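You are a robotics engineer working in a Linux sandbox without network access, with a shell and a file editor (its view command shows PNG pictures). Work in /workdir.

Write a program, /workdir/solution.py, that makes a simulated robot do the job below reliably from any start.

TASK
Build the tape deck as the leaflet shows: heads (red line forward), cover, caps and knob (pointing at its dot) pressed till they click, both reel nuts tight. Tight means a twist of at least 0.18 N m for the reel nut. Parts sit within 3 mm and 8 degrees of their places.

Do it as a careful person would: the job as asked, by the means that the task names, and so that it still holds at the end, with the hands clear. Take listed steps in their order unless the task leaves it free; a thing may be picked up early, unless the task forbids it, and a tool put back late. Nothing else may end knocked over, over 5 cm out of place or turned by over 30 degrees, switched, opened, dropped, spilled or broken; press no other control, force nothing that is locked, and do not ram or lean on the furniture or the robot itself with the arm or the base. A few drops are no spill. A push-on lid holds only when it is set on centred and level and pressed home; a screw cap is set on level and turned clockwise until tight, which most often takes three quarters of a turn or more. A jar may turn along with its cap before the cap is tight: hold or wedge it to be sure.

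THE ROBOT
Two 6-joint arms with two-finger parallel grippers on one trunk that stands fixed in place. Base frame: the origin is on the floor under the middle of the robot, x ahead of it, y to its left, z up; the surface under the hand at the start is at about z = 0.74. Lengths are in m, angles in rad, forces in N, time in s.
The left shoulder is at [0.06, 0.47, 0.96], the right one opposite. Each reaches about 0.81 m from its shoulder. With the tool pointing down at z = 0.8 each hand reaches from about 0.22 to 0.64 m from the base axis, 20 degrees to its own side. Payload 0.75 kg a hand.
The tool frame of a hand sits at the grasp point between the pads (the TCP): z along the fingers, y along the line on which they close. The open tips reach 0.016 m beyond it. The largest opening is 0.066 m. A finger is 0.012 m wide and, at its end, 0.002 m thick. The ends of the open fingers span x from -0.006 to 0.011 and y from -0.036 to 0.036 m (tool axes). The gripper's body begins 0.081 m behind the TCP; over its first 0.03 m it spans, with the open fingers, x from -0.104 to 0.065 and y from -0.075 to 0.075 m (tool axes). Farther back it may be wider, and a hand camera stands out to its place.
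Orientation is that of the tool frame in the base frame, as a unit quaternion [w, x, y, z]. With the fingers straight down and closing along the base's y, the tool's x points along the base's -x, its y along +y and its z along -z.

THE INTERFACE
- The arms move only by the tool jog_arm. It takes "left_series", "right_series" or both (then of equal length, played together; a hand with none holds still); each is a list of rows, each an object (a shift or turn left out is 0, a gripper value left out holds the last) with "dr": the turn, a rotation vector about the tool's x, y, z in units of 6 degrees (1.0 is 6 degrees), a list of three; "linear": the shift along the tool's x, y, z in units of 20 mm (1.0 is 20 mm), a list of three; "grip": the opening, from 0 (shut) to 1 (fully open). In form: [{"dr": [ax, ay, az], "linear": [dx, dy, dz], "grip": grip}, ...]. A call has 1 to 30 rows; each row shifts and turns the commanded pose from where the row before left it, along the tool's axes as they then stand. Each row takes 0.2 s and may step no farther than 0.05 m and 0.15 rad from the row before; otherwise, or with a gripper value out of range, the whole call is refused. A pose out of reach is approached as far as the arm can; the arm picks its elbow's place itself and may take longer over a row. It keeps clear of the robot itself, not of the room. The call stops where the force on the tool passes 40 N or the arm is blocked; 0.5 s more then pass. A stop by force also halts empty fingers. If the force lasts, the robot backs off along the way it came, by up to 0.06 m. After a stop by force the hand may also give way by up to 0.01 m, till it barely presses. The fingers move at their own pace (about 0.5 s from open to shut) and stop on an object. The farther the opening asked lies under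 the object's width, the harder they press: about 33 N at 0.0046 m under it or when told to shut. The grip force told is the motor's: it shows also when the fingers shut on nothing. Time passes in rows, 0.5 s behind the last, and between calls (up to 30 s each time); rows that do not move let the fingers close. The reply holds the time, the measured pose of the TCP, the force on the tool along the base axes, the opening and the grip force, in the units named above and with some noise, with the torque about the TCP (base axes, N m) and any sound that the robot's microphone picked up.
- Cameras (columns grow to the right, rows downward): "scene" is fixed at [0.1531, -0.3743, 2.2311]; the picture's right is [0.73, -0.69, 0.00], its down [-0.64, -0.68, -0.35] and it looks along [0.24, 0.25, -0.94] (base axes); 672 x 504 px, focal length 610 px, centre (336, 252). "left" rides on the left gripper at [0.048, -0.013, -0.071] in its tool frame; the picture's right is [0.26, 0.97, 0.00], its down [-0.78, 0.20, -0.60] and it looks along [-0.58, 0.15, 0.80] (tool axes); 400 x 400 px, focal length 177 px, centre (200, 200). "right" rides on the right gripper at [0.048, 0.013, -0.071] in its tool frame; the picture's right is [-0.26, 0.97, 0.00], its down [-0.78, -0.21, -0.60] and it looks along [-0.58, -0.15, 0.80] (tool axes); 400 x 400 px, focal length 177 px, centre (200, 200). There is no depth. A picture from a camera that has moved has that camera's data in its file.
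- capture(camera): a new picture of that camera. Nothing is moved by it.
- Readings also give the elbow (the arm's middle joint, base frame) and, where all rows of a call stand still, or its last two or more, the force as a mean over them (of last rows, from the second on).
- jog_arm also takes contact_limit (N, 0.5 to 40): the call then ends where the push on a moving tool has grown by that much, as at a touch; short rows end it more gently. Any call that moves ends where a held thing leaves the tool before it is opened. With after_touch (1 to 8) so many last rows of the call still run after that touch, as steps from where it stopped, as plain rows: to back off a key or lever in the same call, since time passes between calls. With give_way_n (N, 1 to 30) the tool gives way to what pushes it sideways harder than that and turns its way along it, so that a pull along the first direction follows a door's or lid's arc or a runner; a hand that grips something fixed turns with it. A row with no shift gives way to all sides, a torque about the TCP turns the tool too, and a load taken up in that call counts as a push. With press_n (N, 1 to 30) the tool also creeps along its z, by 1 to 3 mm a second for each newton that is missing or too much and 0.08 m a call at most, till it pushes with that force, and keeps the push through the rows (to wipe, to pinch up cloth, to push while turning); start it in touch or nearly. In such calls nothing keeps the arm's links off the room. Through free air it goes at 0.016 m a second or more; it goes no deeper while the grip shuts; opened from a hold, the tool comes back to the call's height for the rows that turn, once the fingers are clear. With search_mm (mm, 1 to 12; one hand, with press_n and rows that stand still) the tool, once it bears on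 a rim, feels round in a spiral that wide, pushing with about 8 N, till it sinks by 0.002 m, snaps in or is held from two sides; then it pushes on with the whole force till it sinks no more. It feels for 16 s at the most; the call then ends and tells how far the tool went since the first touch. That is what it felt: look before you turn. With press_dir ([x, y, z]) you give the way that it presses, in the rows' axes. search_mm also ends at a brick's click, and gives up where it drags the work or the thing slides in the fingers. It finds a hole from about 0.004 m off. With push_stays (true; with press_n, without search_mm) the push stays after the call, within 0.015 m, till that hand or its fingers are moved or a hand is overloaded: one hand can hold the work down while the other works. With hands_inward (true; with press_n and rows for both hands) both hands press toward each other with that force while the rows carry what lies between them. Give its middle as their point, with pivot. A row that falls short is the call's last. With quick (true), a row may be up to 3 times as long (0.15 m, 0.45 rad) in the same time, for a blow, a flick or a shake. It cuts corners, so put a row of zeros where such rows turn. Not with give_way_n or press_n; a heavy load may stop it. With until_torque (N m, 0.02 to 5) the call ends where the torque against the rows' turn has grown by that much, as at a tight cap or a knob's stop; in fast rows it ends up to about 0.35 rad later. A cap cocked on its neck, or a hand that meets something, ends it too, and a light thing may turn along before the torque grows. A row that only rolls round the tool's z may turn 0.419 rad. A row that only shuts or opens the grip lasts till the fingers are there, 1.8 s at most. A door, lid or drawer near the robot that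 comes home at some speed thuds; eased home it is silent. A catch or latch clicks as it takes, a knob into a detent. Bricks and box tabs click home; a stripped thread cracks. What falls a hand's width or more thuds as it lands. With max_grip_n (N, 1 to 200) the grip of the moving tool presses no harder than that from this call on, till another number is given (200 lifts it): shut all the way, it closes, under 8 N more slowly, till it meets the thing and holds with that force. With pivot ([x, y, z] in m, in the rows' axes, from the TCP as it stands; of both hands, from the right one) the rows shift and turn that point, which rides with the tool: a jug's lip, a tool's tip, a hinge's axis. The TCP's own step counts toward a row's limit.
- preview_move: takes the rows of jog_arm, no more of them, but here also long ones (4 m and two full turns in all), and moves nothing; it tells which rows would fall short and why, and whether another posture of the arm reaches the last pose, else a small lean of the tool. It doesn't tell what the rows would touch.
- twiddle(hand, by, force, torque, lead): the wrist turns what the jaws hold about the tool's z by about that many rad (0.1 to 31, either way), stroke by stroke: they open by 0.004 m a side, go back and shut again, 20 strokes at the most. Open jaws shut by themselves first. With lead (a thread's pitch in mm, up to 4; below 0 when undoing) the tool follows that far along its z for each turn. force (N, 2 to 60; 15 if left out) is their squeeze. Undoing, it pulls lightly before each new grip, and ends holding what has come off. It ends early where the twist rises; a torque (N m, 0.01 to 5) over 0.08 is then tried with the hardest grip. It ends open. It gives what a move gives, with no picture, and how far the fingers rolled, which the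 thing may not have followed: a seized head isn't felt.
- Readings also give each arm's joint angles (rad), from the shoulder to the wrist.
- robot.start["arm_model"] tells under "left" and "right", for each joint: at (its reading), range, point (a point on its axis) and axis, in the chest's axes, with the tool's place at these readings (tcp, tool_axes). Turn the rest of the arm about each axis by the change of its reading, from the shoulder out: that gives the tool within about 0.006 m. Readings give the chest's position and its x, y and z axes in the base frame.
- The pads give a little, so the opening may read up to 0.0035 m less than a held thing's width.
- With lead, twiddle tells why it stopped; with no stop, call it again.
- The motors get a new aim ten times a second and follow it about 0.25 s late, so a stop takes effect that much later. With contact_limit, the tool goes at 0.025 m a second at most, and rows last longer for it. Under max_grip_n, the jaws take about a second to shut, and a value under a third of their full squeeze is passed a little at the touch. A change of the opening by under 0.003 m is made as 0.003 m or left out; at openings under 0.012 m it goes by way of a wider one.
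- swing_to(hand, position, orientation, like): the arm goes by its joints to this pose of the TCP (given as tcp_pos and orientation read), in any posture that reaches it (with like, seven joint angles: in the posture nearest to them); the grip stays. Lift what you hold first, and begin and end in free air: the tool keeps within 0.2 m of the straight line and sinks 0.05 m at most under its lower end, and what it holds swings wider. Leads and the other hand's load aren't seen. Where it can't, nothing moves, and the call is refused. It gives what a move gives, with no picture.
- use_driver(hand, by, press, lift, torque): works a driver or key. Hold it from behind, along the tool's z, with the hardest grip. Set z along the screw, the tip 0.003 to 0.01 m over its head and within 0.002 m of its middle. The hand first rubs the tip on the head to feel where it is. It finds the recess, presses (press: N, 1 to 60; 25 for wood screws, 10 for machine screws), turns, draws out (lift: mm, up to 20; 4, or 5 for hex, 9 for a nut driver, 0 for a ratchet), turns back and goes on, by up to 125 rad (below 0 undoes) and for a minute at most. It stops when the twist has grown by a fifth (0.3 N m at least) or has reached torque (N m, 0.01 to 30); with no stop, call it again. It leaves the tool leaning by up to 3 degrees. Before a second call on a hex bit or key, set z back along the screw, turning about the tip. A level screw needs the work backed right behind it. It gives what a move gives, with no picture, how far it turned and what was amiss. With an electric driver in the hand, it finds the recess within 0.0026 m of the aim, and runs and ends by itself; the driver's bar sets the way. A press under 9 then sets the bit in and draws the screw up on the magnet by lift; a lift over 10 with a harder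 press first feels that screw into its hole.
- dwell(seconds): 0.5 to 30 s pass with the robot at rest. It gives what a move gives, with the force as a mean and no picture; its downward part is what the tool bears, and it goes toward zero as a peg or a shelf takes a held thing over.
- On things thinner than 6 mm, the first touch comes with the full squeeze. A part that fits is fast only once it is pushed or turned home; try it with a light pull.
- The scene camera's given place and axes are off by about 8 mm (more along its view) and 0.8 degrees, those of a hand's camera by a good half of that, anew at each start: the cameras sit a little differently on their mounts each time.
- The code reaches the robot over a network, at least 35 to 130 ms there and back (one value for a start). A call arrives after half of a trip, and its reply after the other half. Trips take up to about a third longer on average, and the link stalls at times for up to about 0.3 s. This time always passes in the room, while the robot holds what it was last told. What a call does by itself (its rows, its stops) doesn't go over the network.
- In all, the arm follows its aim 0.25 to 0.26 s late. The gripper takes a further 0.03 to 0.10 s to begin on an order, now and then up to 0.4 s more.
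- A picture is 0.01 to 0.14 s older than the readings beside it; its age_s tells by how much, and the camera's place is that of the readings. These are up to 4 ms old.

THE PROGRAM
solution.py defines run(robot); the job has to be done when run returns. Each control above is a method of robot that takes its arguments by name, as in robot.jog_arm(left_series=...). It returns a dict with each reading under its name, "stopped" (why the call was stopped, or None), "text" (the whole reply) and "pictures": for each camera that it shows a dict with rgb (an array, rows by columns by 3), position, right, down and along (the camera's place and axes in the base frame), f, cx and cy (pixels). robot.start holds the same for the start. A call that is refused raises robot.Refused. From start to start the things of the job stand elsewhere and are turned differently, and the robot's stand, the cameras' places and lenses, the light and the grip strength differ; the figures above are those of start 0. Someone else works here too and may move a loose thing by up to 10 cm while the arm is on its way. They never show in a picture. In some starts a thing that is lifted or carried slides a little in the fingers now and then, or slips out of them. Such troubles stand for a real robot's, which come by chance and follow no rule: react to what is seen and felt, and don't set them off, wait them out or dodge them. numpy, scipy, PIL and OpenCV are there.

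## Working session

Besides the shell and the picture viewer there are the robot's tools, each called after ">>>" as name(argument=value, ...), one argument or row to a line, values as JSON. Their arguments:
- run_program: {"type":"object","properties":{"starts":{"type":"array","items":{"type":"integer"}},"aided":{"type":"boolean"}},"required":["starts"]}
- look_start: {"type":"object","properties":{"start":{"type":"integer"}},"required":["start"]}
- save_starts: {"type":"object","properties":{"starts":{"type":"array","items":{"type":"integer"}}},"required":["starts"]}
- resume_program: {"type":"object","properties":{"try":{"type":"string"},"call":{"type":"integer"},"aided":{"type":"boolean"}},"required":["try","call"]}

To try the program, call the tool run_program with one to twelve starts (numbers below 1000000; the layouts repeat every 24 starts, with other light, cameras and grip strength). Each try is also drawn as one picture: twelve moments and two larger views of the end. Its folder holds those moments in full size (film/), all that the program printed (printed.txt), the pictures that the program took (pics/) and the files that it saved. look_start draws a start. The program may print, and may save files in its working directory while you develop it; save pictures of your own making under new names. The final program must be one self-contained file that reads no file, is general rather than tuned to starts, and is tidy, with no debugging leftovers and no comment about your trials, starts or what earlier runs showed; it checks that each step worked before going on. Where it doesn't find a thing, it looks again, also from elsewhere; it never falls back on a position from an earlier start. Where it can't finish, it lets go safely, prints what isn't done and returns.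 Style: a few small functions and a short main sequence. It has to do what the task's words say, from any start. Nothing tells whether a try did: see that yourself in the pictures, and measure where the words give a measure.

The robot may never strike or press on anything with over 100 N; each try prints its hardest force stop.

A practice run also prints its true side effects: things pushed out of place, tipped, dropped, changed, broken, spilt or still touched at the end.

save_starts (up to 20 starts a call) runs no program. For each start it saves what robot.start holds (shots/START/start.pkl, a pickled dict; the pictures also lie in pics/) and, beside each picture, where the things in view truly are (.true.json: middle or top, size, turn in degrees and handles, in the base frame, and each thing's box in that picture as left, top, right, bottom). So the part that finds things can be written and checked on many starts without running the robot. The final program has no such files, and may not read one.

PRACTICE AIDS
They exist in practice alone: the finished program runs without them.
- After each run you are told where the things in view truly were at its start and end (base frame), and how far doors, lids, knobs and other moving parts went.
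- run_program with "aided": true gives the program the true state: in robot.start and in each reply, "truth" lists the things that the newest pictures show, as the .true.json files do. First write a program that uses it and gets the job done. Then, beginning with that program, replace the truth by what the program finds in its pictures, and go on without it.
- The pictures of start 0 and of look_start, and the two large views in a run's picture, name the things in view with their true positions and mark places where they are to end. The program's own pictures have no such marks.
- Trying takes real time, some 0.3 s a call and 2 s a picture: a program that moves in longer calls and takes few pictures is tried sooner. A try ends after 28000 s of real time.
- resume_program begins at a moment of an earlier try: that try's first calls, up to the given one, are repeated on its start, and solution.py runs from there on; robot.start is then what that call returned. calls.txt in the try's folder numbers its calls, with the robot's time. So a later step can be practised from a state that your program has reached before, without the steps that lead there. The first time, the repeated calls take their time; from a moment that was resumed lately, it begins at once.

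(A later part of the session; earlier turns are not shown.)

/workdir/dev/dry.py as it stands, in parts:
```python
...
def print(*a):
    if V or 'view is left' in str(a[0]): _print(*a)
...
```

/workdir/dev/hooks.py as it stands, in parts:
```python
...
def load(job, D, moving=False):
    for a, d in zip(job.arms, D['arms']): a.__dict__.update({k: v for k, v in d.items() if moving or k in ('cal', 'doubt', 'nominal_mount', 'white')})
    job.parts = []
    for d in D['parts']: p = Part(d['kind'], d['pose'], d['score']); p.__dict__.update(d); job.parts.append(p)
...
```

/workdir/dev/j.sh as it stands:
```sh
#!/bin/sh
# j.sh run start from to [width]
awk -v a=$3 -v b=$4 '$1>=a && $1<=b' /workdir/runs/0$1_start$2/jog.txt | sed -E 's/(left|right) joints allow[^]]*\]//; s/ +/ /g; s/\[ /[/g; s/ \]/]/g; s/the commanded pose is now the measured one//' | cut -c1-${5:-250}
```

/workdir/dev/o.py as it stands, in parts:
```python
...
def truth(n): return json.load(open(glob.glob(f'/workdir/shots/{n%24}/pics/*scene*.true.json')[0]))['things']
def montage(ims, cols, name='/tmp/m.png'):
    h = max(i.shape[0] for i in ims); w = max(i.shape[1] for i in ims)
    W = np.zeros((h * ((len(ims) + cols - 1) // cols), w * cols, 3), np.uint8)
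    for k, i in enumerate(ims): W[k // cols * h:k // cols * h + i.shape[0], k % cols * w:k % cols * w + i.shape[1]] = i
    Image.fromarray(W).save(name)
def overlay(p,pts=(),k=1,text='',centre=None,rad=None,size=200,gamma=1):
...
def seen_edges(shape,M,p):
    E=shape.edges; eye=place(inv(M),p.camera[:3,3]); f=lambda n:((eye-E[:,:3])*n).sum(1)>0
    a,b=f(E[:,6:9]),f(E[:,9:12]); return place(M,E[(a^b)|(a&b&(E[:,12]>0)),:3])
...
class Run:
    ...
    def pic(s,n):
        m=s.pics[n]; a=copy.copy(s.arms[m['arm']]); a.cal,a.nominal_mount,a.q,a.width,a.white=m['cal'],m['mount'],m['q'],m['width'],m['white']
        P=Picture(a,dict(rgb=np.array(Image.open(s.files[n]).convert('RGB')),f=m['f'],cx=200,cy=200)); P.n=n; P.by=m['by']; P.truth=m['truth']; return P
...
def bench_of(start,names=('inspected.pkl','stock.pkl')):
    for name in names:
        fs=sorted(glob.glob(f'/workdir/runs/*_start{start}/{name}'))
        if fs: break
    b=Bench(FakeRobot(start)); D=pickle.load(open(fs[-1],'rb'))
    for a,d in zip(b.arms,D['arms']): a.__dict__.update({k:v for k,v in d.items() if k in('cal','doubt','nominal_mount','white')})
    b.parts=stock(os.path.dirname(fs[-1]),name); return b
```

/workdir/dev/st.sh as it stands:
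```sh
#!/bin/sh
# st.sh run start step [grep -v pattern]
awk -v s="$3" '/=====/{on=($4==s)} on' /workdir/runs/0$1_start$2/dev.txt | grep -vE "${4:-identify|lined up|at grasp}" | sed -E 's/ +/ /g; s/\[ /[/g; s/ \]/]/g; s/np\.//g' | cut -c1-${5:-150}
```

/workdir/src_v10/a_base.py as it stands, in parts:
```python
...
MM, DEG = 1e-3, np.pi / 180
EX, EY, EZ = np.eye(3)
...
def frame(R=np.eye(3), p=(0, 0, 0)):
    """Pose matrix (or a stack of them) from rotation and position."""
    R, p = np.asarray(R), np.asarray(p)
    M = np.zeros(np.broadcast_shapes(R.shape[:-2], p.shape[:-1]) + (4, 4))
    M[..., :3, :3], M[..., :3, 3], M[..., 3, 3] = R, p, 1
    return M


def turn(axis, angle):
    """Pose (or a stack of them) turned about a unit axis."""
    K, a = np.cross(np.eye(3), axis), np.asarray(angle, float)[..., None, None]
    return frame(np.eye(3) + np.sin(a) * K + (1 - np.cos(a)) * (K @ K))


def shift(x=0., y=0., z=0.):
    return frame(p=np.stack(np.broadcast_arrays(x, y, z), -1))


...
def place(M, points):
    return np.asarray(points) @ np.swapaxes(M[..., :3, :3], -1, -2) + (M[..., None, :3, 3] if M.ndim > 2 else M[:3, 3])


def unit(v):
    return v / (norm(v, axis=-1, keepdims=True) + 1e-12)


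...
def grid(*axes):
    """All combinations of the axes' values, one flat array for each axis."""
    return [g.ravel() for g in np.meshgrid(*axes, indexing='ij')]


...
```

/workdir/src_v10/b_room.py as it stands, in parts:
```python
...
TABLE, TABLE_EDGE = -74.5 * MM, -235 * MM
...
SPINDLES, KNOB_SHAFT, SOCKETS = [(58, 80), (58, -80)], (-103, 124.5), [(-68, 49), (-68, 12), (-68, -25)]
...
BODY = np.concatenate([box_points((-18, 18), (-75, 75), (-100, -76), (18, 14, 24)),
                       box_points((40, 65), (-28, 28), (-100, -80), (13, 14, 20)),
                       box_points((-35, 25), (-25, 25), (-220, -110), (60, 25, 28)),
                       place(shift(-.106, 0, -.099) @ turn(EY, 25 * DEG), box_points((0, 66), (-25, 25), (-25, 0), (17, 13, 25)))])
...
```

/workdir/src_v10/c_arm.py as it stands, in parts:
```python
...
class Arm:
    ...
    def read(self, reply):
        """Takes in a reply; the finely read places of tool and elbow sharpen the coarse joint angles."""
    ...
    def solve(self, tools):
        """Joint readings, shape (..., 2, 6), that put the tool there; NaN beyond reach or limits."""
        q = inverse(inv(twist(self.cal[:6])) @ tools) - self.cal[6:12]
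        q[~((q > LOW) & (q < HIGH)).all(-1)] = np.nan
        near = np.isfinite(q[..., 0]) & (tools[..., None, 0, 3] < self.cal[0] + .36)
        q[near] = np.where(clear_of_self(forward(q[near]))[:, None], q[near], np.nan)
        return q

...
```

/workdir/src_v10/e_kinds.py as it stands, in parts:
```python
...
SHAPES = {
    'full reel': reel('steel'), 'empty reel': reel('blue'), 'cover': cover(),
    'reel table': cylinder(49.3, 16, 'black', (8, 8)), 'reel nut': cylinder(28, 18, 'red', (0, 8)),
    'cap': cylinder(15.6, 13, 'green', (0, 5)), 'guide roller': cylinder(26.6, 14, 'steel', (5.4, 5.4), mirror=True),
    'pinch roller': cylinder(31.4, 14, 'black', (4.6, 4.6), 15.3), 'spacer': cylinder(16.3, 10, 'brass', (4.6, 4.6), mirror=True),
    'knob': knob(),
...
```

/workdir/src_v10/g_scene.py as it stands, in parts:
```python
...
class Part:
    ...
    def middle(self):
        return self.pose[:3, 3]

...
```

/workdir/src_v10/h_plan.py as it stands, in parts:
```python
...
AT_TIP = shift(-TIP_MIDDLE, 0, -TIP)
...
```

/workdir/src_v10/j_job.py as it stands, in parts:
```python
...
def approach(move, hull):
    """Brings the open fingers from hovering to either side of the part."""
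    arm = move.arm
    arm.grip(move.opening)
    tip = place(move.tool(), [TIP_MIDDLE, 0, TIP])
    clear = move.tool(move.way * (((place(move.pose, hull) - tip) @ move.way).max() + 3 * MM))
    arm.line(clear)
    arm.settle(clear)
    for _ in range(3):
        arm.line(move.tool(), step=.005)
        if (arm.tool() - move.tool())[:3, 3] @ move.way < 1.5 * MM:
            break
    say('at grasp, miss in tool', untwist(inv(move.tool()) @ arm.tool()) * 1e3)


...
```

```bash
cd /workdir && export OMP_NUM_THREADS=1 OPENBLAS_NUM_THREADS=1 && grep -H "heard: pop\|heard: thud" runs/031_start*/jog.txt | sed -E 's/runs.031_start//; s/ +/ /g; s/\[ /[/g; s/q \[[^]]*\]//; s/T \[[^]]*\]//' | cut -c1-170; cat > /tmp/a.py <<'E'
exec(open('/workdir/dev/o.py').read())
R=Run(31,98); ims=[]; last=None
for m in R.meta:
    if 'inspected' in m: last=m
    if m.get('pic') and m['by'].startswith('pick<') and last['inspected']=='empty reel':
        p=R.pic(m['n']); sh=SHAPES['empty reel']; ims.append(overlay(p,[seen_edges(sh,last['pose'],p)],text=m['n']))
montage(ims[:4],4,'/tmp/m2.png')
E
python3 /tmp/a.py; dev/j.sh 31 98 1287 1296 200
```

```text
101/jog.txt:475 953.3 l ease_off 1 {'contact_limit': 0.5} stopped in row 1 (left hand): the force on the tool changed by as much as was asked; the commanded pose now lies
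102/jog.txt:317 638.0 l ease_off 1 {'contact_limit': 0.5} stopped in row 1 (left hand): the force on the tool changed by as much as was asked; the commanded pose now lies
104/jog.txt:352 702.8 l ease_off 1 {'contact_limit': 0.5} stopped in row 1 (left hand): the force on the tool changed by as much as was asked; the commanded pose now lies
105/jog.txt:668 1274.0 r follow 21 stopped in row 11 (right hand): the held thing left the tool; the commanded pose is now the measured one  tip [-107.85 -178.46 49.4 ] w
106/jog.txt:376 754.0 l ease_off 1 {'contact_limit': 0.5} stopped in row 1 (left hand): the force on the tool changed by as much as was asked; the commanded pose now lies
109/jog.txt:360 746.8 r follow 8  tip [-103.74 124.58 3.64] w 25.0 F [2.6, 2.4, -0.6]  G 32.3 | right joints allow a turn about the tool's z of: [2.094, -3.84] / heard: p
111/jog.txt:405 805.9 l ease_off 1 {'contact_limit': 0.5} stopped in row 1 (left hand): the force on the tool changed by as much as was asked; the commanded pose now lies
96/jog.txt:432 802.9 r ease_off 1 {'contact_limit': 0.5} stopped in row 1 (right hand): the force on the tool changed by as much as was asked; the commanded pose now lies
96/jog.txt:481 894.9 l ease_off 1 {'contact_limit': 0.5} stopped in row 1 (left hand): the force on the tool changed by as much as was asked; the commanded pose now lies 
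96/jog.txt:499 922.4 l follow 8  tip [-103.73 124.22 3.74] w 24.4 F [3.0, -3.3, 1.8]  G 32.9 | left joints allow a turn about the tool's z of: [4.189, -1.745] / heard: po
98/jog.txt:521 1026.1 l ease_off 1 {'contact_limit': 0.5} stopped in row 1 (left hand): the force on the tool changed by as much as was asked; the commanded pose now lies
98/jog.txt:536 1049.1 l follow 8  tip [-104.21 123.72 5.57] w 25.0 F [-1.0, -0.8, 1.2]  G 33.1 | left joints allow a turn about the tool's z of: [4.363, -1.745] / heard: 
1287 2539.1 r grip 1 q [145 889 1011 468 631 2546] tip [149.99 -305.83 27.2] w 52.0 F [-3.8, -0.1, 0.2] T [-0.04, -0.03, 0.04] G 0.0 | / stops so far: 1, the hardest at 40 N
1288 2540.5 r follow 4 q [142 975 1015 547 565 2447] tip [148.84 -304.78 -22.4] w 52.0 F [-3.5, 0.1, 1.1] T [-0.01, 0.05, 0.02] G 0.0 | / stops so far: 1, the hardest at 40 N
1289 2542.1 r settle 5 q [134 976 1018 563 549 2426] tip [152.14 -309.86 -21.78] w 52.0 F [-2.2, -0.5, 0.1] T [0.0, 0.06, 0.04] G 0.1 | / stops so far: 1, the hardest at 40 N
1290 2543.7 r settle 5 q [140 975 1026 553 554 2436] tip [148.17 -306.86 -25.13] w 52.0 F [-3.2, -0.4, 0.4] T [-0.02, 0.03, 0.0] G 0.0 | / stops so far: 1, the hardest at 40 N
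1291 2545.3 r settle 5 q [140 976 1024 548 556 2436] tip [148.21 -307.21 -25.49] w 52.0 F [-4.0, -0.9, 1.8] T [-0.01, 0.04, 0.03] G 0.0 | / stops so far: 1, the hardest at 40 N
1292 2546.9 r settle 5 q [138 978 1011 550 563 2445] tip [150.45 -307.06 -22.59] w 52.0 F [-3.9, -0.1, 1.2] T [-0.05, 0.05, 0.02] G 0.1 | / stops so far: 1, the hardest at 40 N
1293 2548.1 r follow 3 q [139 986 1015 559 547 2424] tip [150.67 -306.95 -27.65] w 52.0 F [-2.4, 0.0, 1.1] T [0.0, -0.02, 0.01] G 0.0 | / stops so far: 1, the hardest at 40 N
1294 2549.3 r grip 1 q [152 986 1007 555 542 2431] tip [151.89 -298.94 -23.73] w 0.0 F [1.7, 1.2, 3.8] T [0.01, 0.02, 0.04] G 25.3 | / stops so far: 1, the hardest at 40 N
1295 2550.6 r grip 1 q [152 989 1012 560 542 2429] tip [149.89 -298.54 -27.74] w 52.0 F [1.6, 0.8, 1.5] T [-0.04, 0.01, 0.02] G 0.1 | / stops so far: 1, the hardest at 40 N
1296 2552.0 r follow 4 q [150 907 1005 486 644 2510] tip [146.07 -300.09 16.82] w 52.0 F [0.2, 0.3, -1.5] T [-0.03, -0.03, 0.01] G 0.0 | / stops so far: 1, the hardest at 40 N
```

View /tmp/m2.png

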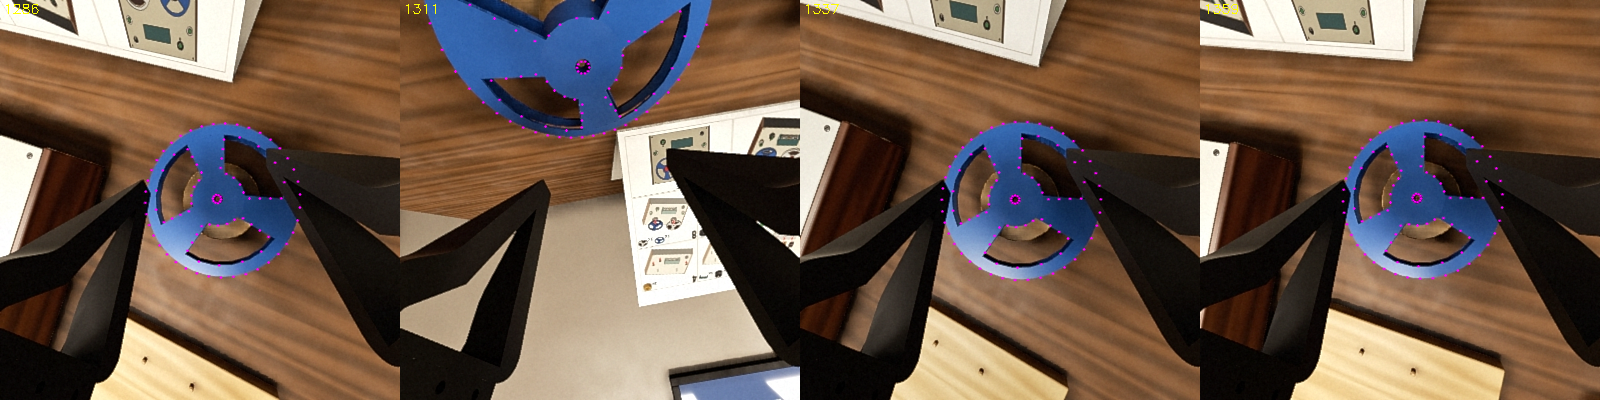

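```bash
cd /workdir && for d in runs/025_* runs/031_*; do s=${d##*start}; r=${d#runs/0}; r=${r%%_*}; dev/st.sh $r $s 17 x 200 | grep -E "move |gripped|examined|SLID" | sed -E 's/^ ?[0-9]+ [0-9]+ //; s/move (left|right) tool //; s/way.*//; s/miss in tool//; s/examined.*//' | tr '\n' ' ' | cut -c1-330 | sed "s/^/$s /"; echo; done | grep -v '^$'; grep -n "reel" src/e_kinds.py; for s in 109 96 98; do dev/st.sh 31 $s 4 'identify|lined up|at grasp|orient|gauge|inspected|hover' 130 | tail -9; done
```

```text
73 gripped 40.3 of 42.0  [-1.2 0.99 -0.25 -3.67 -5.17 2.91] 
75 gripped 40.7 of 42.0  [-0.39 -0.17 1.48 -2.05 -3.48 -1.] 
79 gripped 40.0 of 42.0  [-0.61 -1.92 1.75 4.32 -5.22 -4.28] 
83 gripped 40.2 of 42.0  [-1.37 -0.07 0.55 -0.21 -4.07 1.36] 
84 gripped 39.6 of 42.0  [1.19 -0.74 -1.88 -0.4 3.35 1.58] 
86 gripped 40.3 of 42.0  [0.81 2.76 2.08 -6.74 1.79 1.16] 
88 gripped 21.2 of 42.0  [0.08 2.14 -0.36 -4.96 -0.14 -5.2] gripped 39.7 of 42.0  [0.08 -0.19 0.29 -1.28 2.06 -0.46] 
92 gripped 40.3 of 42.0  [-1.33 0.86 -0.58 3.26 4.83 0.99] 
93 gripped 39.7 of 42.0  [0.59 -0.62 -0.88 0.51 4.75 1.77] 
100 gripped 40.3 of 42.0  [-1.75 -0.59 1.93 8.74 -2.67 1.93] 
101 gripped 40.3 of 42.0  [-0.75 -0.73 1.04 7.1 -1.33 -0.06] 
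102 gripped 40.8 of 42.0  [0.37 0.37 -0.52 1.21 -1.65 -1.99] 
104 gripped 39.9 of 42.0  [-0.96 -3.05 3.54 16.52 -1.78 0.08] 
105 gripped 40.7 of 42.0  [0.49 -0.02 1.74 -5.56 -0.62 -2.08] 
106 gripped 40.3 of 42.0  [1.31 1.89 -1.18 0.29 0.75 1.31] 
109 gripped 41.7 of 42.0  [0.26 0.04 -0.19 4.05 4.19 -3.21] 
111 gripped 40.3 of 42.0  [2.84 0.21 -0.3 -1.15 7.42 3.12] 
96 gripped 39.6 of 42.0  [-0.58 -0.34 -0.98 -6.47 4.24 -0.46] 
98 gripped 0.0 of 42.0  [7.19 -5.65 0.3 -1.22 13.59 -15.15] gripped 0.0 of 42.0  [-6.18 2.41 -1.37 -1.55 -17.39 -4.34] gripped 0.0 of 42.0  [6.64 -2.64 -0.3 -5.13 9.32 -18.2] gripped 39.5 of 42.0  [3.25 0.31 0.24 -3.78 8.8 -0.6] gripped 39.5 of 42.0  [-1.47 -1.42 0.29 -0.23 -2.55 -1.88] 
112:def reel(paint):
130:    'full reel': reel('steel'), 'empty reel': reel('blue'), 'cover': cover(),
131:    'reel table': cylinder(49.3, 16, 'black', (8, 8)), 'reel nut': cylinder(28, 18, 'red', (0, 8)),
 311 638 ===== 4 knob
 320 660 move right tool z [-0. -0. -1.] x [0.92 0.38 -0.] way [0. 0. 1.] cost 0.2
 329 681 gripped 24.9 of 25.0 miss in tool [0.92 1.18 0.53 -3.53 -1.64 -3.71]
 331 683 next True [-103. 124.5 10.] up [0. 0. 1.] tool z [-0. -0.06 -1.] cost 0.8
 334 692 next True [-103. 124.5 10.] up [0. 0. 1.] tool z [-0. 0.01 -1.] cost 0.7
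 343 717 searched True [-0.16 -0.05 0.29] sank
 350 730 examined knob [0.02 -0.19 -0.06 0. 0. 6.45] score 1.26
 360 747 pointed -6.452187157927847
 367 756 examined knob [-0.72 0.09 0.3 0. 0. 0.41] score 1.22
 454 843 ===== 4 knob
 461 859 move left tool z [0. -0. -1.] x [-0.29 0.96 -0.] way [0. 0. 1.] cost 0.2
 470 874 gripped 23.6 of 25.0 miss in tool [3.37 -1.21 1.54 7.25 14.7 -1.9]
 472 876 next True [-103. 124.5 10.] up [0. 0. 1.] tool z [0.05 -0.01 -1.] cost 0.7
 479 891 searched False [1.06 -0.34 0.67] sank
 481 895 pressed False [0.17 0.58 -0.87] [-1.1, 1.4, -1.6]
 488 905 examined knob [-0.19 0.53 0.15 0. 0. -4.01] score 1.41
 499 922 pointed 4.013865915637358
 506 932 examined knob [0.14 0.46 0.06 0. 0. -2.46] score 1.35
 485 960 seek knob 3 [-118 264 -53] 0.94 [173 308 -60] 0.56 [-246 205 -61] 0.38 [149 308 -60] 0.24
 497 985 move left tool z [0. -0. -1.] x [-1. 0.05 -0.] way [0. 0. 1.] cost 0.8
 508 1003 gripped 24.0 of 25.0 miss in tool [0.4 -0.07 0.93 1.92 3.21 -0.72]
 510 1004 next True [-103. 124.5 10.] up [0. 0. 1.] tool z [-0.06 0.01 -1.] cost 0.8
 519 1022 searched False [0.77 -0.12 1.14] sank
 521 1026 pressed False [0.13 0.17 -0.86] [-1.9, 0.3, -0.1]
 528 1036 examined knob [-0.31 0.17 1.01 0. 0. 4.47] score 1.37
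 536 1049 pointed -4.4651220455387115
 543 1059 examined knob [0.24 0.1 0.8 0. 0. 0.69] score 1.29
```

```bash
cd /workdir && grep -H "heard: pop" runs/031_start*/jog.txt | sed -E 's/runs.031_start//; s/jog.txt:([0-9]+) [0-9.]+ (.) ([a-z_]+).*tip (\[[^]]*\]).*heard:/\1 \3 \4 heard:/; s/ +/ /g' | cut -c1-170; dev/j.sh 31 98 519 522 600 | sed -E 's/q \[[^]]*\]//'; dev/j.sh 31 98 534 538 400| sed -E 's/q \[[^]]*\]//'
```

```text
101/475 ease_off [-102.75 125.04 1.6 ] heard: pop / stopped in row 1 (left hand): the force on the tool changed by as much as was asked; the commanded pose now lies on th
102/317 ease_off [-102.02 125.27 1.71] heard: pop / stopped in row 1 (left hand): the force on the tool changed by as much as was asked; the commanded pose now lies on th
104/352 ease_off [-101.79 126.65 3.86] heard: pop / stopped in row 1 (left hand): the force on the tool changed by as much as was asked; the commanded pose now lies on th
106/376 ease_off [-101.31 124.33 3.57] heard: pop / stopped in row 1 (left hand): the force on the tool changed by as much as was asked; the commanded pose now lies on th
109/360 follow [-103.74 124.58 3.64] heard: pop
111/405 ease_off [-102.55 125.01 1.85] heard: pop / stopped in row 1 (left hand): the force on the tool changed by as much as was asked; the commanded pose now lies on th
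96/432 ease_off [-65.48 14.56 14.67] heard: pop / stopped in row 1 (right hand): the force on the tool changed by as much as was asked; the commanded pose now lies on the
96/481 ease_off [-98.88 123.36 2.06] heard: pop / stopped in row 1 (left hand): the force on the tool changed by as much as was asked; the commanded pose now lies on the 
96/499 follow [-103.73 124.22 3.74] heard: pop
98/521 ease_off [-103.18 124.51 2.26] heard: pop / stops so far: 1, the hardest at 40 N / stopped in row 1 (left hand): the force on the tool changed by as much as was as
98/536 follow [-104.21 123.72 5.57] heard: pop / stops so far: 1, the hardest at 40 N
519 1021.6 l press 2 {'press_n': 10, 'search_mm': 4} stopped in row 2 (left hand): it sank and bears again, or is held from two sides;   tip [-102.9 124.48 4.28] w 23.8 F [-1.0, 1.2, 4.8] T [-0.01, 0.01, -0.01] G 32.6 | / the left tool went since the first touch: [0.0001, 0.0009, -0.0095] / stops so far: 1, the hardest at 40 N / stopped in row 2 (left hand): it sank and bears again, or is held from two sides; the commanded pose is now the measured one
520 1025.0 l press 14 {'press_n': np.float64(26.277591590493305)}  tip [-102.64 124.25 1.85] w 23.8 F [-2.7, 2.8, 29.5] T [0.66, 0.32, -0.04] G 32.9 | / heard: snap / stops so far: 1, the hardest at 40 N
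521 1026.1 l ease_off 1 {'contact_limit': 0.5} stopped in row 1 (left hand): the force on the tool changed by as much as was asked; the commanded pose now lies on the row's line, as far along as the tool got  tip [-103.18 124.51 2.26] w 23.5 F [-1.9, 0.3, -0.1] T [-0.05, -0.05, -0.01] G 32.7 | / heard: pop / stops so far: 1, the hardest at 40 N / stopped in row 1 (left hand): the force on the tool changed by as much as was asked; the commanded pose now lies on the row's line, as far along as the tool got
522 1027.1 l grip 1  tip [-103.3 124.43 2.33] w 34.5 F [-1.8, 1.7, 1.0] T [-0.02, -0.04, -0.02] G 0.1 | / heard: snap / stops so far: 1, the hardest at 40 N
534 1045.8 l follow 5  tip [-103.26 122.82 6.25] w 34.5 F [0.2, 0.4, 1.2] T [0.05, -0.01, 0.05] G 0.1 | / stops so far: 1, the hardest at 40 N
535 1046.8 l grip 1  tip [-104.01 123.25 5.54] w 25.0 F [-1.9, 1.1, 4.0] T [-0.04, -0.04, 0.04] G 33.3 | / stops so far: 1, the hardest at 40 N
536 1049.1 l follow 8  tip [-104.21 123.72 5.57] w 25.0 F [-1.0, -0.8, 1.2] T [-0.01, -0.02, 0.01] G 33.1 | / heard: pop / stops so far: 1, the hardest at 40 N
537 1050.1 l grip 1  tip [-105.33 126.08 3.95] w 35.0 F [-2.6, 0.9, 0.2] T [0.04, -0.01, 0.03] G 0.0 | / heard: snap / stops so far: 1, the hardest at 40 N
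538 1051.5 l follow 4  tip [-105.63 128.12 52.52] w 35.0 F [0.4, -0.3, -0.4] T [-0.01, -0.01, -0.02] G 0.0 | / stops so far: 1, the hardest at 40 N
```

```bash
cd /workdir && export OMP_NUM_THREADS=1 OPENBLAS_NUM_THREADS=1 && cat > /tmp/a.py <<'E'
exec(open('/workdir/dev/o.py').read())
D=pickle.load(open('/workdir/dev/decks.pkl','rb')); print(type(D), D if not isinstance(D,dict) else list(D.items())[:2])
for n in range(24):
    T=truth(n); o=[]
    for t in T:
        m=np.array(t.get('middle') or t.get('top')); r=min(norm(m[:2]-[.06,.47]),norm(m[:2]-[.06,-.47]))
        if r>.66 and 'deck' not in t['name'] and 'leaf' not in t['name']: o.append('%s %s %.2f'%(t['name'],m[:2],r))
    print(n,'; '.join(o))
E
python3 /tmp/a.py 2>&1 | cut -c1-400; ls shots/17/pics
```

```text
<class 'dict'> [(0, (np.float64(0.5319999999999996), np.float64(-0.044000000000000705), np.float64(-1.0))), (1, (np.float64(0.5299999999999996), np.float64(-0.18800000000000083), np.float64(0.0)))]
Traceback (most recent call last):
  File "/tmp/a.py", line 6, in <module>
    m=np.array(t.get('middle') or t.get('top')); r=min(norm(m[:2]-[.06,.47]),norm(m[:2]-[.06,-.47]))
                                                            ~^^^^
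IndexError: too many indices for array: array is 0-dimensional, but 1 were indexed
000_left.json
000_left.png
000_left.true.json
000_right.json
000_right.png
000_right.true.json
000_scene.json
000_scene.png
000_scene.true.json
```

```bash
cd /workdir && export OMP_NUM_THREADS=1 OPENBLAS_NUM_THREADS=1 && cat > /tmp/a.py <<'E'
exec(open('/workdir/dev/o.py').read())
D=pickle.load(open('/workdir/dev/decks.pkl','rb'))
print(truth(17)[0]); print([ (t.get('name'),{k:v for k,v in t.items() if k not in('name','box')}) for t in truth(17) if 'deck' in str(t.get('name')) or 'leaf' in str(t.get('name'))])
for n in range(24):
    T=truth(n); o=[]
    for t in T:
        k=[k for k in t if k.startswith(('middle','top'))]
        if not k: continue
        m=np.array(t[k[0]]); r=min(norm(m[:2]-[.06,.47]),norm(m[:2]-[.06,-.47]))
        if r>.67 and 'deck' not in t['name'] and 'leaf' not in t['name']: o.append('%s %s %.2f'%(t['name'],m[:2],r))
    print(n,np.round(D[n][:2],2),'; '.join(o))
E
python3 /tmp/a.py 2>&1 | cut -c1-400
```

```text
{'name': 'reel table', 'centre': [0.634, 0.353, 0.748], 'size': [0.05, 0.05, 0.016], 'yaw': 153.0, 'tilt': 0, 'foot_top_z': [0.74, 0.756], 'box': [294, 104, 314, 125]}
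[]
0 [ 0.53 -0.04] 
1 [ 0.53 -0.19] 
2 [ 0.58 -0.  ] 
3 [ 0.42 -0.11] 
4 [ 0.41 -0.15] 
5 [ 0.43 -0.11] 
6 [ 0.78 -0.13] 
7 [ 0.47 -0.03] 
8 [ 0.47 -0.15] 
9 [ 0.46 -0.14] 
10 [ 0.49 -0.18] 
11 [ 0.53 -0.2 ] 
12 [ 0.51 -0.04] 
13 [ 0.42 -0.18] 
14 [ 0.43 -0.02] 
15 [ 0.51 -0.1 ] 
16 [ 0.48 -0.16] 
17 [ 0.48 -0.04] 
18 [ 0.42 -0.12] 
19 [ 0.44 -0.24] 
20 [ 0.5  -0.19] 
21 [ 0.52 -0.1 ] 
22 [ 0.58 -0.02] 
23 [ 0.52 -0.06] 
```

View /workdir/shots/17/pics/000_scene.png

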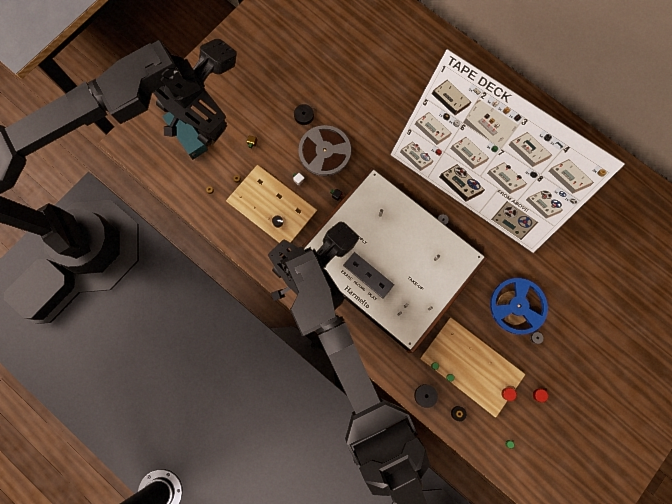

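```bash
cd /workdir && export OMP_NUM_THREADS=1 OPENBLAS_NUM_THREADS=1 && cat > dev/gap.py <<'E'
exec(open('/workdir/dev/o.py').read())
def sd(P,lo,hi):
    d=np.maximum(lo-P,P-hi); return norm(np.maximum(d,0),axis=-1)+np.minimum(d.max(-1),0)
def fine(width):
    z=np.arange(15.5,-65,-2.5); back=np.minimum(15.5-z,67)
    low, high, inner, outer = -2 - .38 * back, 8 + .3 * back, .08 * back, 2 + .39 * back
    P = np.concatenate([np.c_[low + a * (high - low), width / 2 / MM + y, z] for a in (0,1) for y in (inner, outer)])
    return np.r_[P,P*[1,-1,1]]*MM
def clear(T,w):
    P=place(T,np.r_[fine(w),BODY]); c=sd(P,np.array([-.135,-.17,-.1]),np.array([.135,.17,0])).min(-1)
    for s in SPINDLES: c=np.minimum(c,sd(P,np.r_[np.array(s)-6,-10]*MM,np.r_[np.array(s)+6,37]*MM).min(-1))
    return c,P[...,2].min(-1)-TABLE
yaw,pitch,roll=grid(np.arange(0,360,7.5)*DEG,np.arange(-45,46,3)*DEG,np.arange(-36,37,3)*DEG)
Rs=turn(EZ,yaw)@turn(EX,roll)@turn(EY,np.pi+pitch)
for start,spot in [(65,(166,-36)),(75,(173,-94)),(88,None),(86,None),(98,None),(100,None)]:
    b=bench_of(start); ps=[p for p in b.parts if p.kind=='guide roller' and p.middle[0]>.1 and abs(p.middle[1])<.24]
    m=np.r_[spot,-67.5]*MM if spot else ps[0].middle; arm=b.arms[1]; print(start,m*1e3,'dist',norm(m[:2]-arm.cal[:2]))
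    for name,maxroll,w,off,dz in [('grasp',0,.0316,0,.002),('grasp',0,.0316,.004,.002),('grasp',12,.033,.003,.002),('grasp',21,.034,.003,.001),('touch',36,0,0,.007),('touch',36,0,.007,.007)]:
        i=abs(roll)<=maxroll*DEG+1e-6; R=Rs[i]
        corner=shift(x=4*MM*np.clip(pitch[i]/.4,-1,1))
        along=unit(R[:,:3,0]*[1,1,0]); o=off*along*np.sign(along[:,:1]) if name=='grasp' else off*EX+0*along
        T=frame(p=m+o+dz*EZ)@R@corner@AT_TIP; q=arm.solve(T); ok=np.isfinite(q[...,0]).any(1)
        if not ok.any(): print('  ',name,'unreachable'); continue
        c,t=clear(T[ok],w); c=np.where(t>.001,c,-1); k=c.argmax(); print('  ',name,maxroll,off,'clear %.1f'%(c[k]*1e3),'yaw %.0f pitch %.0f roll %.0f'%(yaw[i][ok][k]/DEG,pitch[i][ok][k]/DEG,roll[i][ok][k]/DEG),'q3 %.2f'%np.nanmax(q[ok][k][:,2]))
E
python3 dev/gap.py
```

```text
65 [166.  -36.  -67.5] dist 0.6965577195894486
   grasp 0 0 clear -27.3 yaw 30 pitch -33 roll 0 q3 0.71
   grasp 0 0.004 clear -27.9 yaw 22 pitch -36 roll 0 q3 0.75
   grasp 12 0.003 clear -22.0 yaw 15 pitch -33 roll 9 q3 0.72
   grasp 21 0.003 clear -23.0 yaw 15 pitch -33 roll 9 q3 0.72
   touch 36 0 clear -15.6 yaw 15 pitch -30 roll 12 q3 0.68
   touch 36 0.007 clear -16.1 yaw 180 pitch 21 roll -33 q3 0.76
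75 [173.  -94.  -67.5] dist 0.6100984080538047
   grasp 0 0 clear 3.8 yaw 0 pitch -9 roll 0 q3 0.73
   grasp 0 0.004 clear 7.8 yaw 0 pitch -9 roll 0 q3 0.68
   grasp 12 0.003 clear 12.5 yaw 0 pitch -3 roll 9 q3 0.64
   grasp 21 0.003 clear 15.7 yaw 0 pitch 0 roll 18 q3 0.68
   touch 36 0 clear 15.9 yaw 0 pitch 3 roll 24 q3 0.68
   touch 36 0.007 clear 19.9 yaw 0 pitch 0 roll 18 q3 0.62
88 [172.625 -58.031 -67.5  ] dist 0.6369577128875353
   grasp 0 0 clear -2.2 yaw 0 pitch -15 roll 0 q3 0.63
   grasp 0 0.004 clear -1.7 yaw 0 pitch -18 roll 0 q3 0.71
   grasp 12 0.003 clear 1.9 yaw 7 pitch -12 roll 12 q3 0.65
   grasp 21 0.003 clear 4.9 yaw 0 pitch -9 roll 18 q3 0.67
   touch 36 0 clear 6.4 yaw 7 pitch -9 roll 21 q3 0.64
   touch 36 0.007 clear 9.2 yaw 0 pitch -9 roll 18 q3 0.62
86 [ 183.021 -143.682  -67.5  ] dist 0.6328507488516997
   grasp 0 0 clear 7.7 yaw 82 pitch -27 roll 0 q3 0.76
   grasp 0 0.004 clear 7.3 yaw 82 pitch -30 roll 0 q3 0.79
   grasp 12 0.003 clear 15.5 yaw 0 pitch -9 roll 12 q3 0.67
   grasp 21 0.003 clear 20.9 yaw 172 pitch 0 roll -21 q3 0.66
   touch 36 0 clear 29.9 yaw 82 pitch -45 roll 9 q3 0.79
   touch 36 0.007 clear 29.5 yaw 262 pitch 45 roll -6 q3 0.81
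98 [ 125.13  -208.208  -67.5  ] dist 0.6948247221285517
   grasp 0 0 clear 22.3 yaw 52 pitch -45 roll 0 q3 0.83
   grasp 0 0.004 clear 19.2 yaw 52 pitch -45 roll 0 q3 0.80
   grasp 12 0.003 clear 20.4 yaw 60 pitch -45 roll -6 q3 0.80
   grasp 21 0.003 clear 29.6 yaw 75 pitch -42 roll -18 q3 0.80
   touch 36 0 clear 36.6 yaw 202 pitch 39 roll -33 q3 0.86
   touch 36 0.007 clear 36.6 yaw 202 pitch 42 roll -33 q3 0.88
100 [173.169 -54.85  -67.5  ] dist 0.6002989600717579
   grasp 0 0 clear 10.1 yaw 0 pitch -3 roll 0 q3 0.61
   grasp 0 0.004 clear 11.0 yaw 0 pitch -6 roll 0 q3 0.70
   grasp 12 0.003 clear 16.1 yaw 0 pitch 0 roll 9 q3 0.63
   grasp 21 0.003 clear 18.0 yaw 0 pitch 3 roll 18 q3 0.66
   touch 36 0 clear 19.2 yaw 0 pitch 6 roll 24 q3 0.65
   touch 36 0.007 clear 21.7 yaw 7 pitch 0 roll 18 q3 0.63
```

```bash
cd /workdir && dev/st.sh 31 98 9 'identify|lined up|at grasp|orient|gauge|deck' 140 | head -40; sed -n 1,137p src/e_kinds.py | grep -n "mirror\|^def \|^SHAPES" ; sed -n 122,137p src/e_kinds.py; grep -n "def spot_deck" -A16 src/d_calib.py
```

```text
 912 1827 ===== 9 guide roller
 921 1850 inspected guide roller [125.13 -208.21 -67.5] -> guide roller [125.85 -208.58 -67.5] up [0. 0. 1.] score 1.34
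 921 1850 drag right tool z [0.47 0.39 -0.79] x [0.61 0.51 0.61] at [0. 5.85 7.] by [-84.85 -84.85 0.] cost 2.4
 929 1866 dragged [-20.2 -17.52 -0.12] [3.3, 3.3, 4.3] [0.05, 0.0, 0.0]
 930 1868 dragged [-41.59 -44.36 -0.36] [2.9, 2.7, 2.7] [0.05, -0.11, 0.0]
 931 1871 dragged [-67.91 -71.68 -13.92] [3.3, 0.7, -0.2] [0.03, 0.0, 0.0]
 944 1900 inspected guide roller [57.94 -280.27 -67.5] -> guide roller [51.95 -267.28 -61.2] up [0. 1. 0.] score -0.14
 950 1908 seek guide roller 3 [88 -252 -67] 1.25 [-47 -164 14] 0.53 [-115 -373 -47] 0.39 [-113 -298 -47] 0.37 [-115 -341 -47] 0.36 [-112 -26
 957 1928 inspected guide roller [88.87 -252.39 -67.5] -> guide roller [89.4 -252.54 -67.5] up [0. 0. 1.] score 1.29
 963 1943 inspected guide roller [89.4 -252.54 -67.5] -> guide roller [89.47 -252.48 -67.5] up [0. 0. 1.] score 1.29
 963 1943 move right tool z [0.48 -0.14 -0.87] x [0.83 -0.25 0.5] way [0. 0. 1.] cost 3.0
 965 1947 hover guide roller score 1.31 moved [-0.17 0.22 0.]
 975 1961 gripped 24.3 of 26.6 miss in tool [1.25 -0.34 -0.12 2.03 7.51 3.44]
 977 1963 next True [-40. -138. 17.] up [0. 0. 1.] tool z [0.38 -0.32 -0.87] cost 0.3
 985 1980 searched False [-0.15 0.69 1.18] sank
 985 1980 pressed False [-0.15 0.69 1.18] [-1.6, -1.0, 0.8]
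 992 1989 examined guide roller [0.21 0.2 0.98 0. 0. 0.] score 0.51
5:def circle(radius, count=20):
10:def rows(*columns):
20:    def __init__(self, size, paint, is_round, mirror=False):
21:        """A mirror shows its paint only where it reflects what is above."""
22:        self.size, self.paint, self.is_round, self.mirror = np.array(size) * MM, paint, is_round, mirror
52:def cylinder(diameter, height, paint, holes=(0, 0), hub=0, mirror=False):
54:    shape, r, around = Shape((diameter, diameter, height), paint, True, mirror), diameter / 2, circle(1)
68:def cuboid(size, paint, bevel=0., mirror=False, count=5):
69:    shape, half = Shape(size, paint, False, mirror), np.array(size) / 2
80:def painted_line(shape, paint, start, end, normal, worth):
88:def head(paint, mirror=False):
89:    shape = cuboid((22, 20, 20), paint, 2, mirror)
98:def knob():
102:def cover():
112:def reel(paint):
129:SHAPES = {
132:    'cap': cylinder(15.6, 13, 'green', (0, 5)), 'guide roller': cylinder(26.6, 14, 'steel', (5.4, 5.4), mirror=True),
133:    'pinch roller': cylinder(31.4, 14, 'black', (4.6, 4.6), 15.3), 'spacer': cylinder(16.3, 10, 'brass', (4.6, 4.6), mirror=True),
        for radius in (22, 54):
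            shape.edge(radius * ways[4:] + 6 * EZ, np.cross(EZ, ways[4:]) * radius * .36, EZ, EZ, .6)
        shape.spot(paint, (radii[1::2] * ways[2:4, None]).reshape(-1, 3) + 6 * EZ, EZ, 1200)
        shape.spot(paint, (radii[1:3] * ways[5:7, None]).reshape(-1, 3) + 6 * EZ, EZ, -1200)
    return shape


SHAPES = {
    'full reel': reel('steel'), 'empty reel': reel('blue'), 'cover': cover(),
    'reel table': cylinder(49.3, 16, 'black', (8, 8)), 'reel nut': cylinder(28, 18, 'red', (0, 8)),
    'cap': cylinder(15.6, 13, 'green', (0, 5)), 'guide roller': cylinder(26.6, 14, 'steel', (5.4, 5.4), mirror=True),
    'pinch roller': cylinder(31.4, 14, 'black', (4.6, 4.6), 15.3), 'spacer': cylinder(16.3, 10, 'brass', (4.6, 4.6), mirror=True),
    'knob': knob(),
    'erase head': head('black'), 'record head': head('brass', True), 'play head': head('steel'),
    'left tray': cuboid((119, 189, 12), 'pine', count=8), 'right tray': cuboid((119, 209, 12), 'pine', count=8),
    'leaflet': cuboid((297, 420, 1), 'steel', count=12), 'stand': cylinder(72, 36, 'pine')}
106:def spot_deck(picture):
107-    """Shift of the white plate with its dark head block from where the calibration has it."""
108-    cell = 5 * MM
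109-    x, y = np.meshgrid(np.arange(-90, 91) * cell, np.arange(-110, 111) * cell, indexing='ij')
110-    uv = picture.project(np.stack([x, y, 0 * x], -1))
111-    blue, seen = sample(picture.rgb.min(2), uv), sample(picture.free, uv)
112-    white = (np.clip(blue / np.percentile(blue[seen > .5], 95), .3, .7) - .5) * seen
113-    x, y = x[55:-55, 70:-70], y[55:-55, 70:-70]
114-    pattern = np.where((abs(x) < PLATE[0]) & (abs(y) < PLATE[1]), 1., -1.5)
115-    pattern[(abs(x + .068) < .02) & (abs(y - .012) < .058)] = -3
116-    score = cv2.filter2D(np.float32(white), -1, np.float32(pattern), borderType=cv2.BORDER_CONSTANT)
117-    return np.r_[(np.unravel_index(score.argmax(), score.shape) - np.array([90, 110])) * cell, 0]
118-
119-
120-def find_deck(arm, room):
121-    """Finds the deck from high above; returns the picture and the calibration that was assumed before."""
122-    for side, ahead in ((0, 0), (0, -.08), (.12, 0), (-.12, 0), (0, .08)):
```

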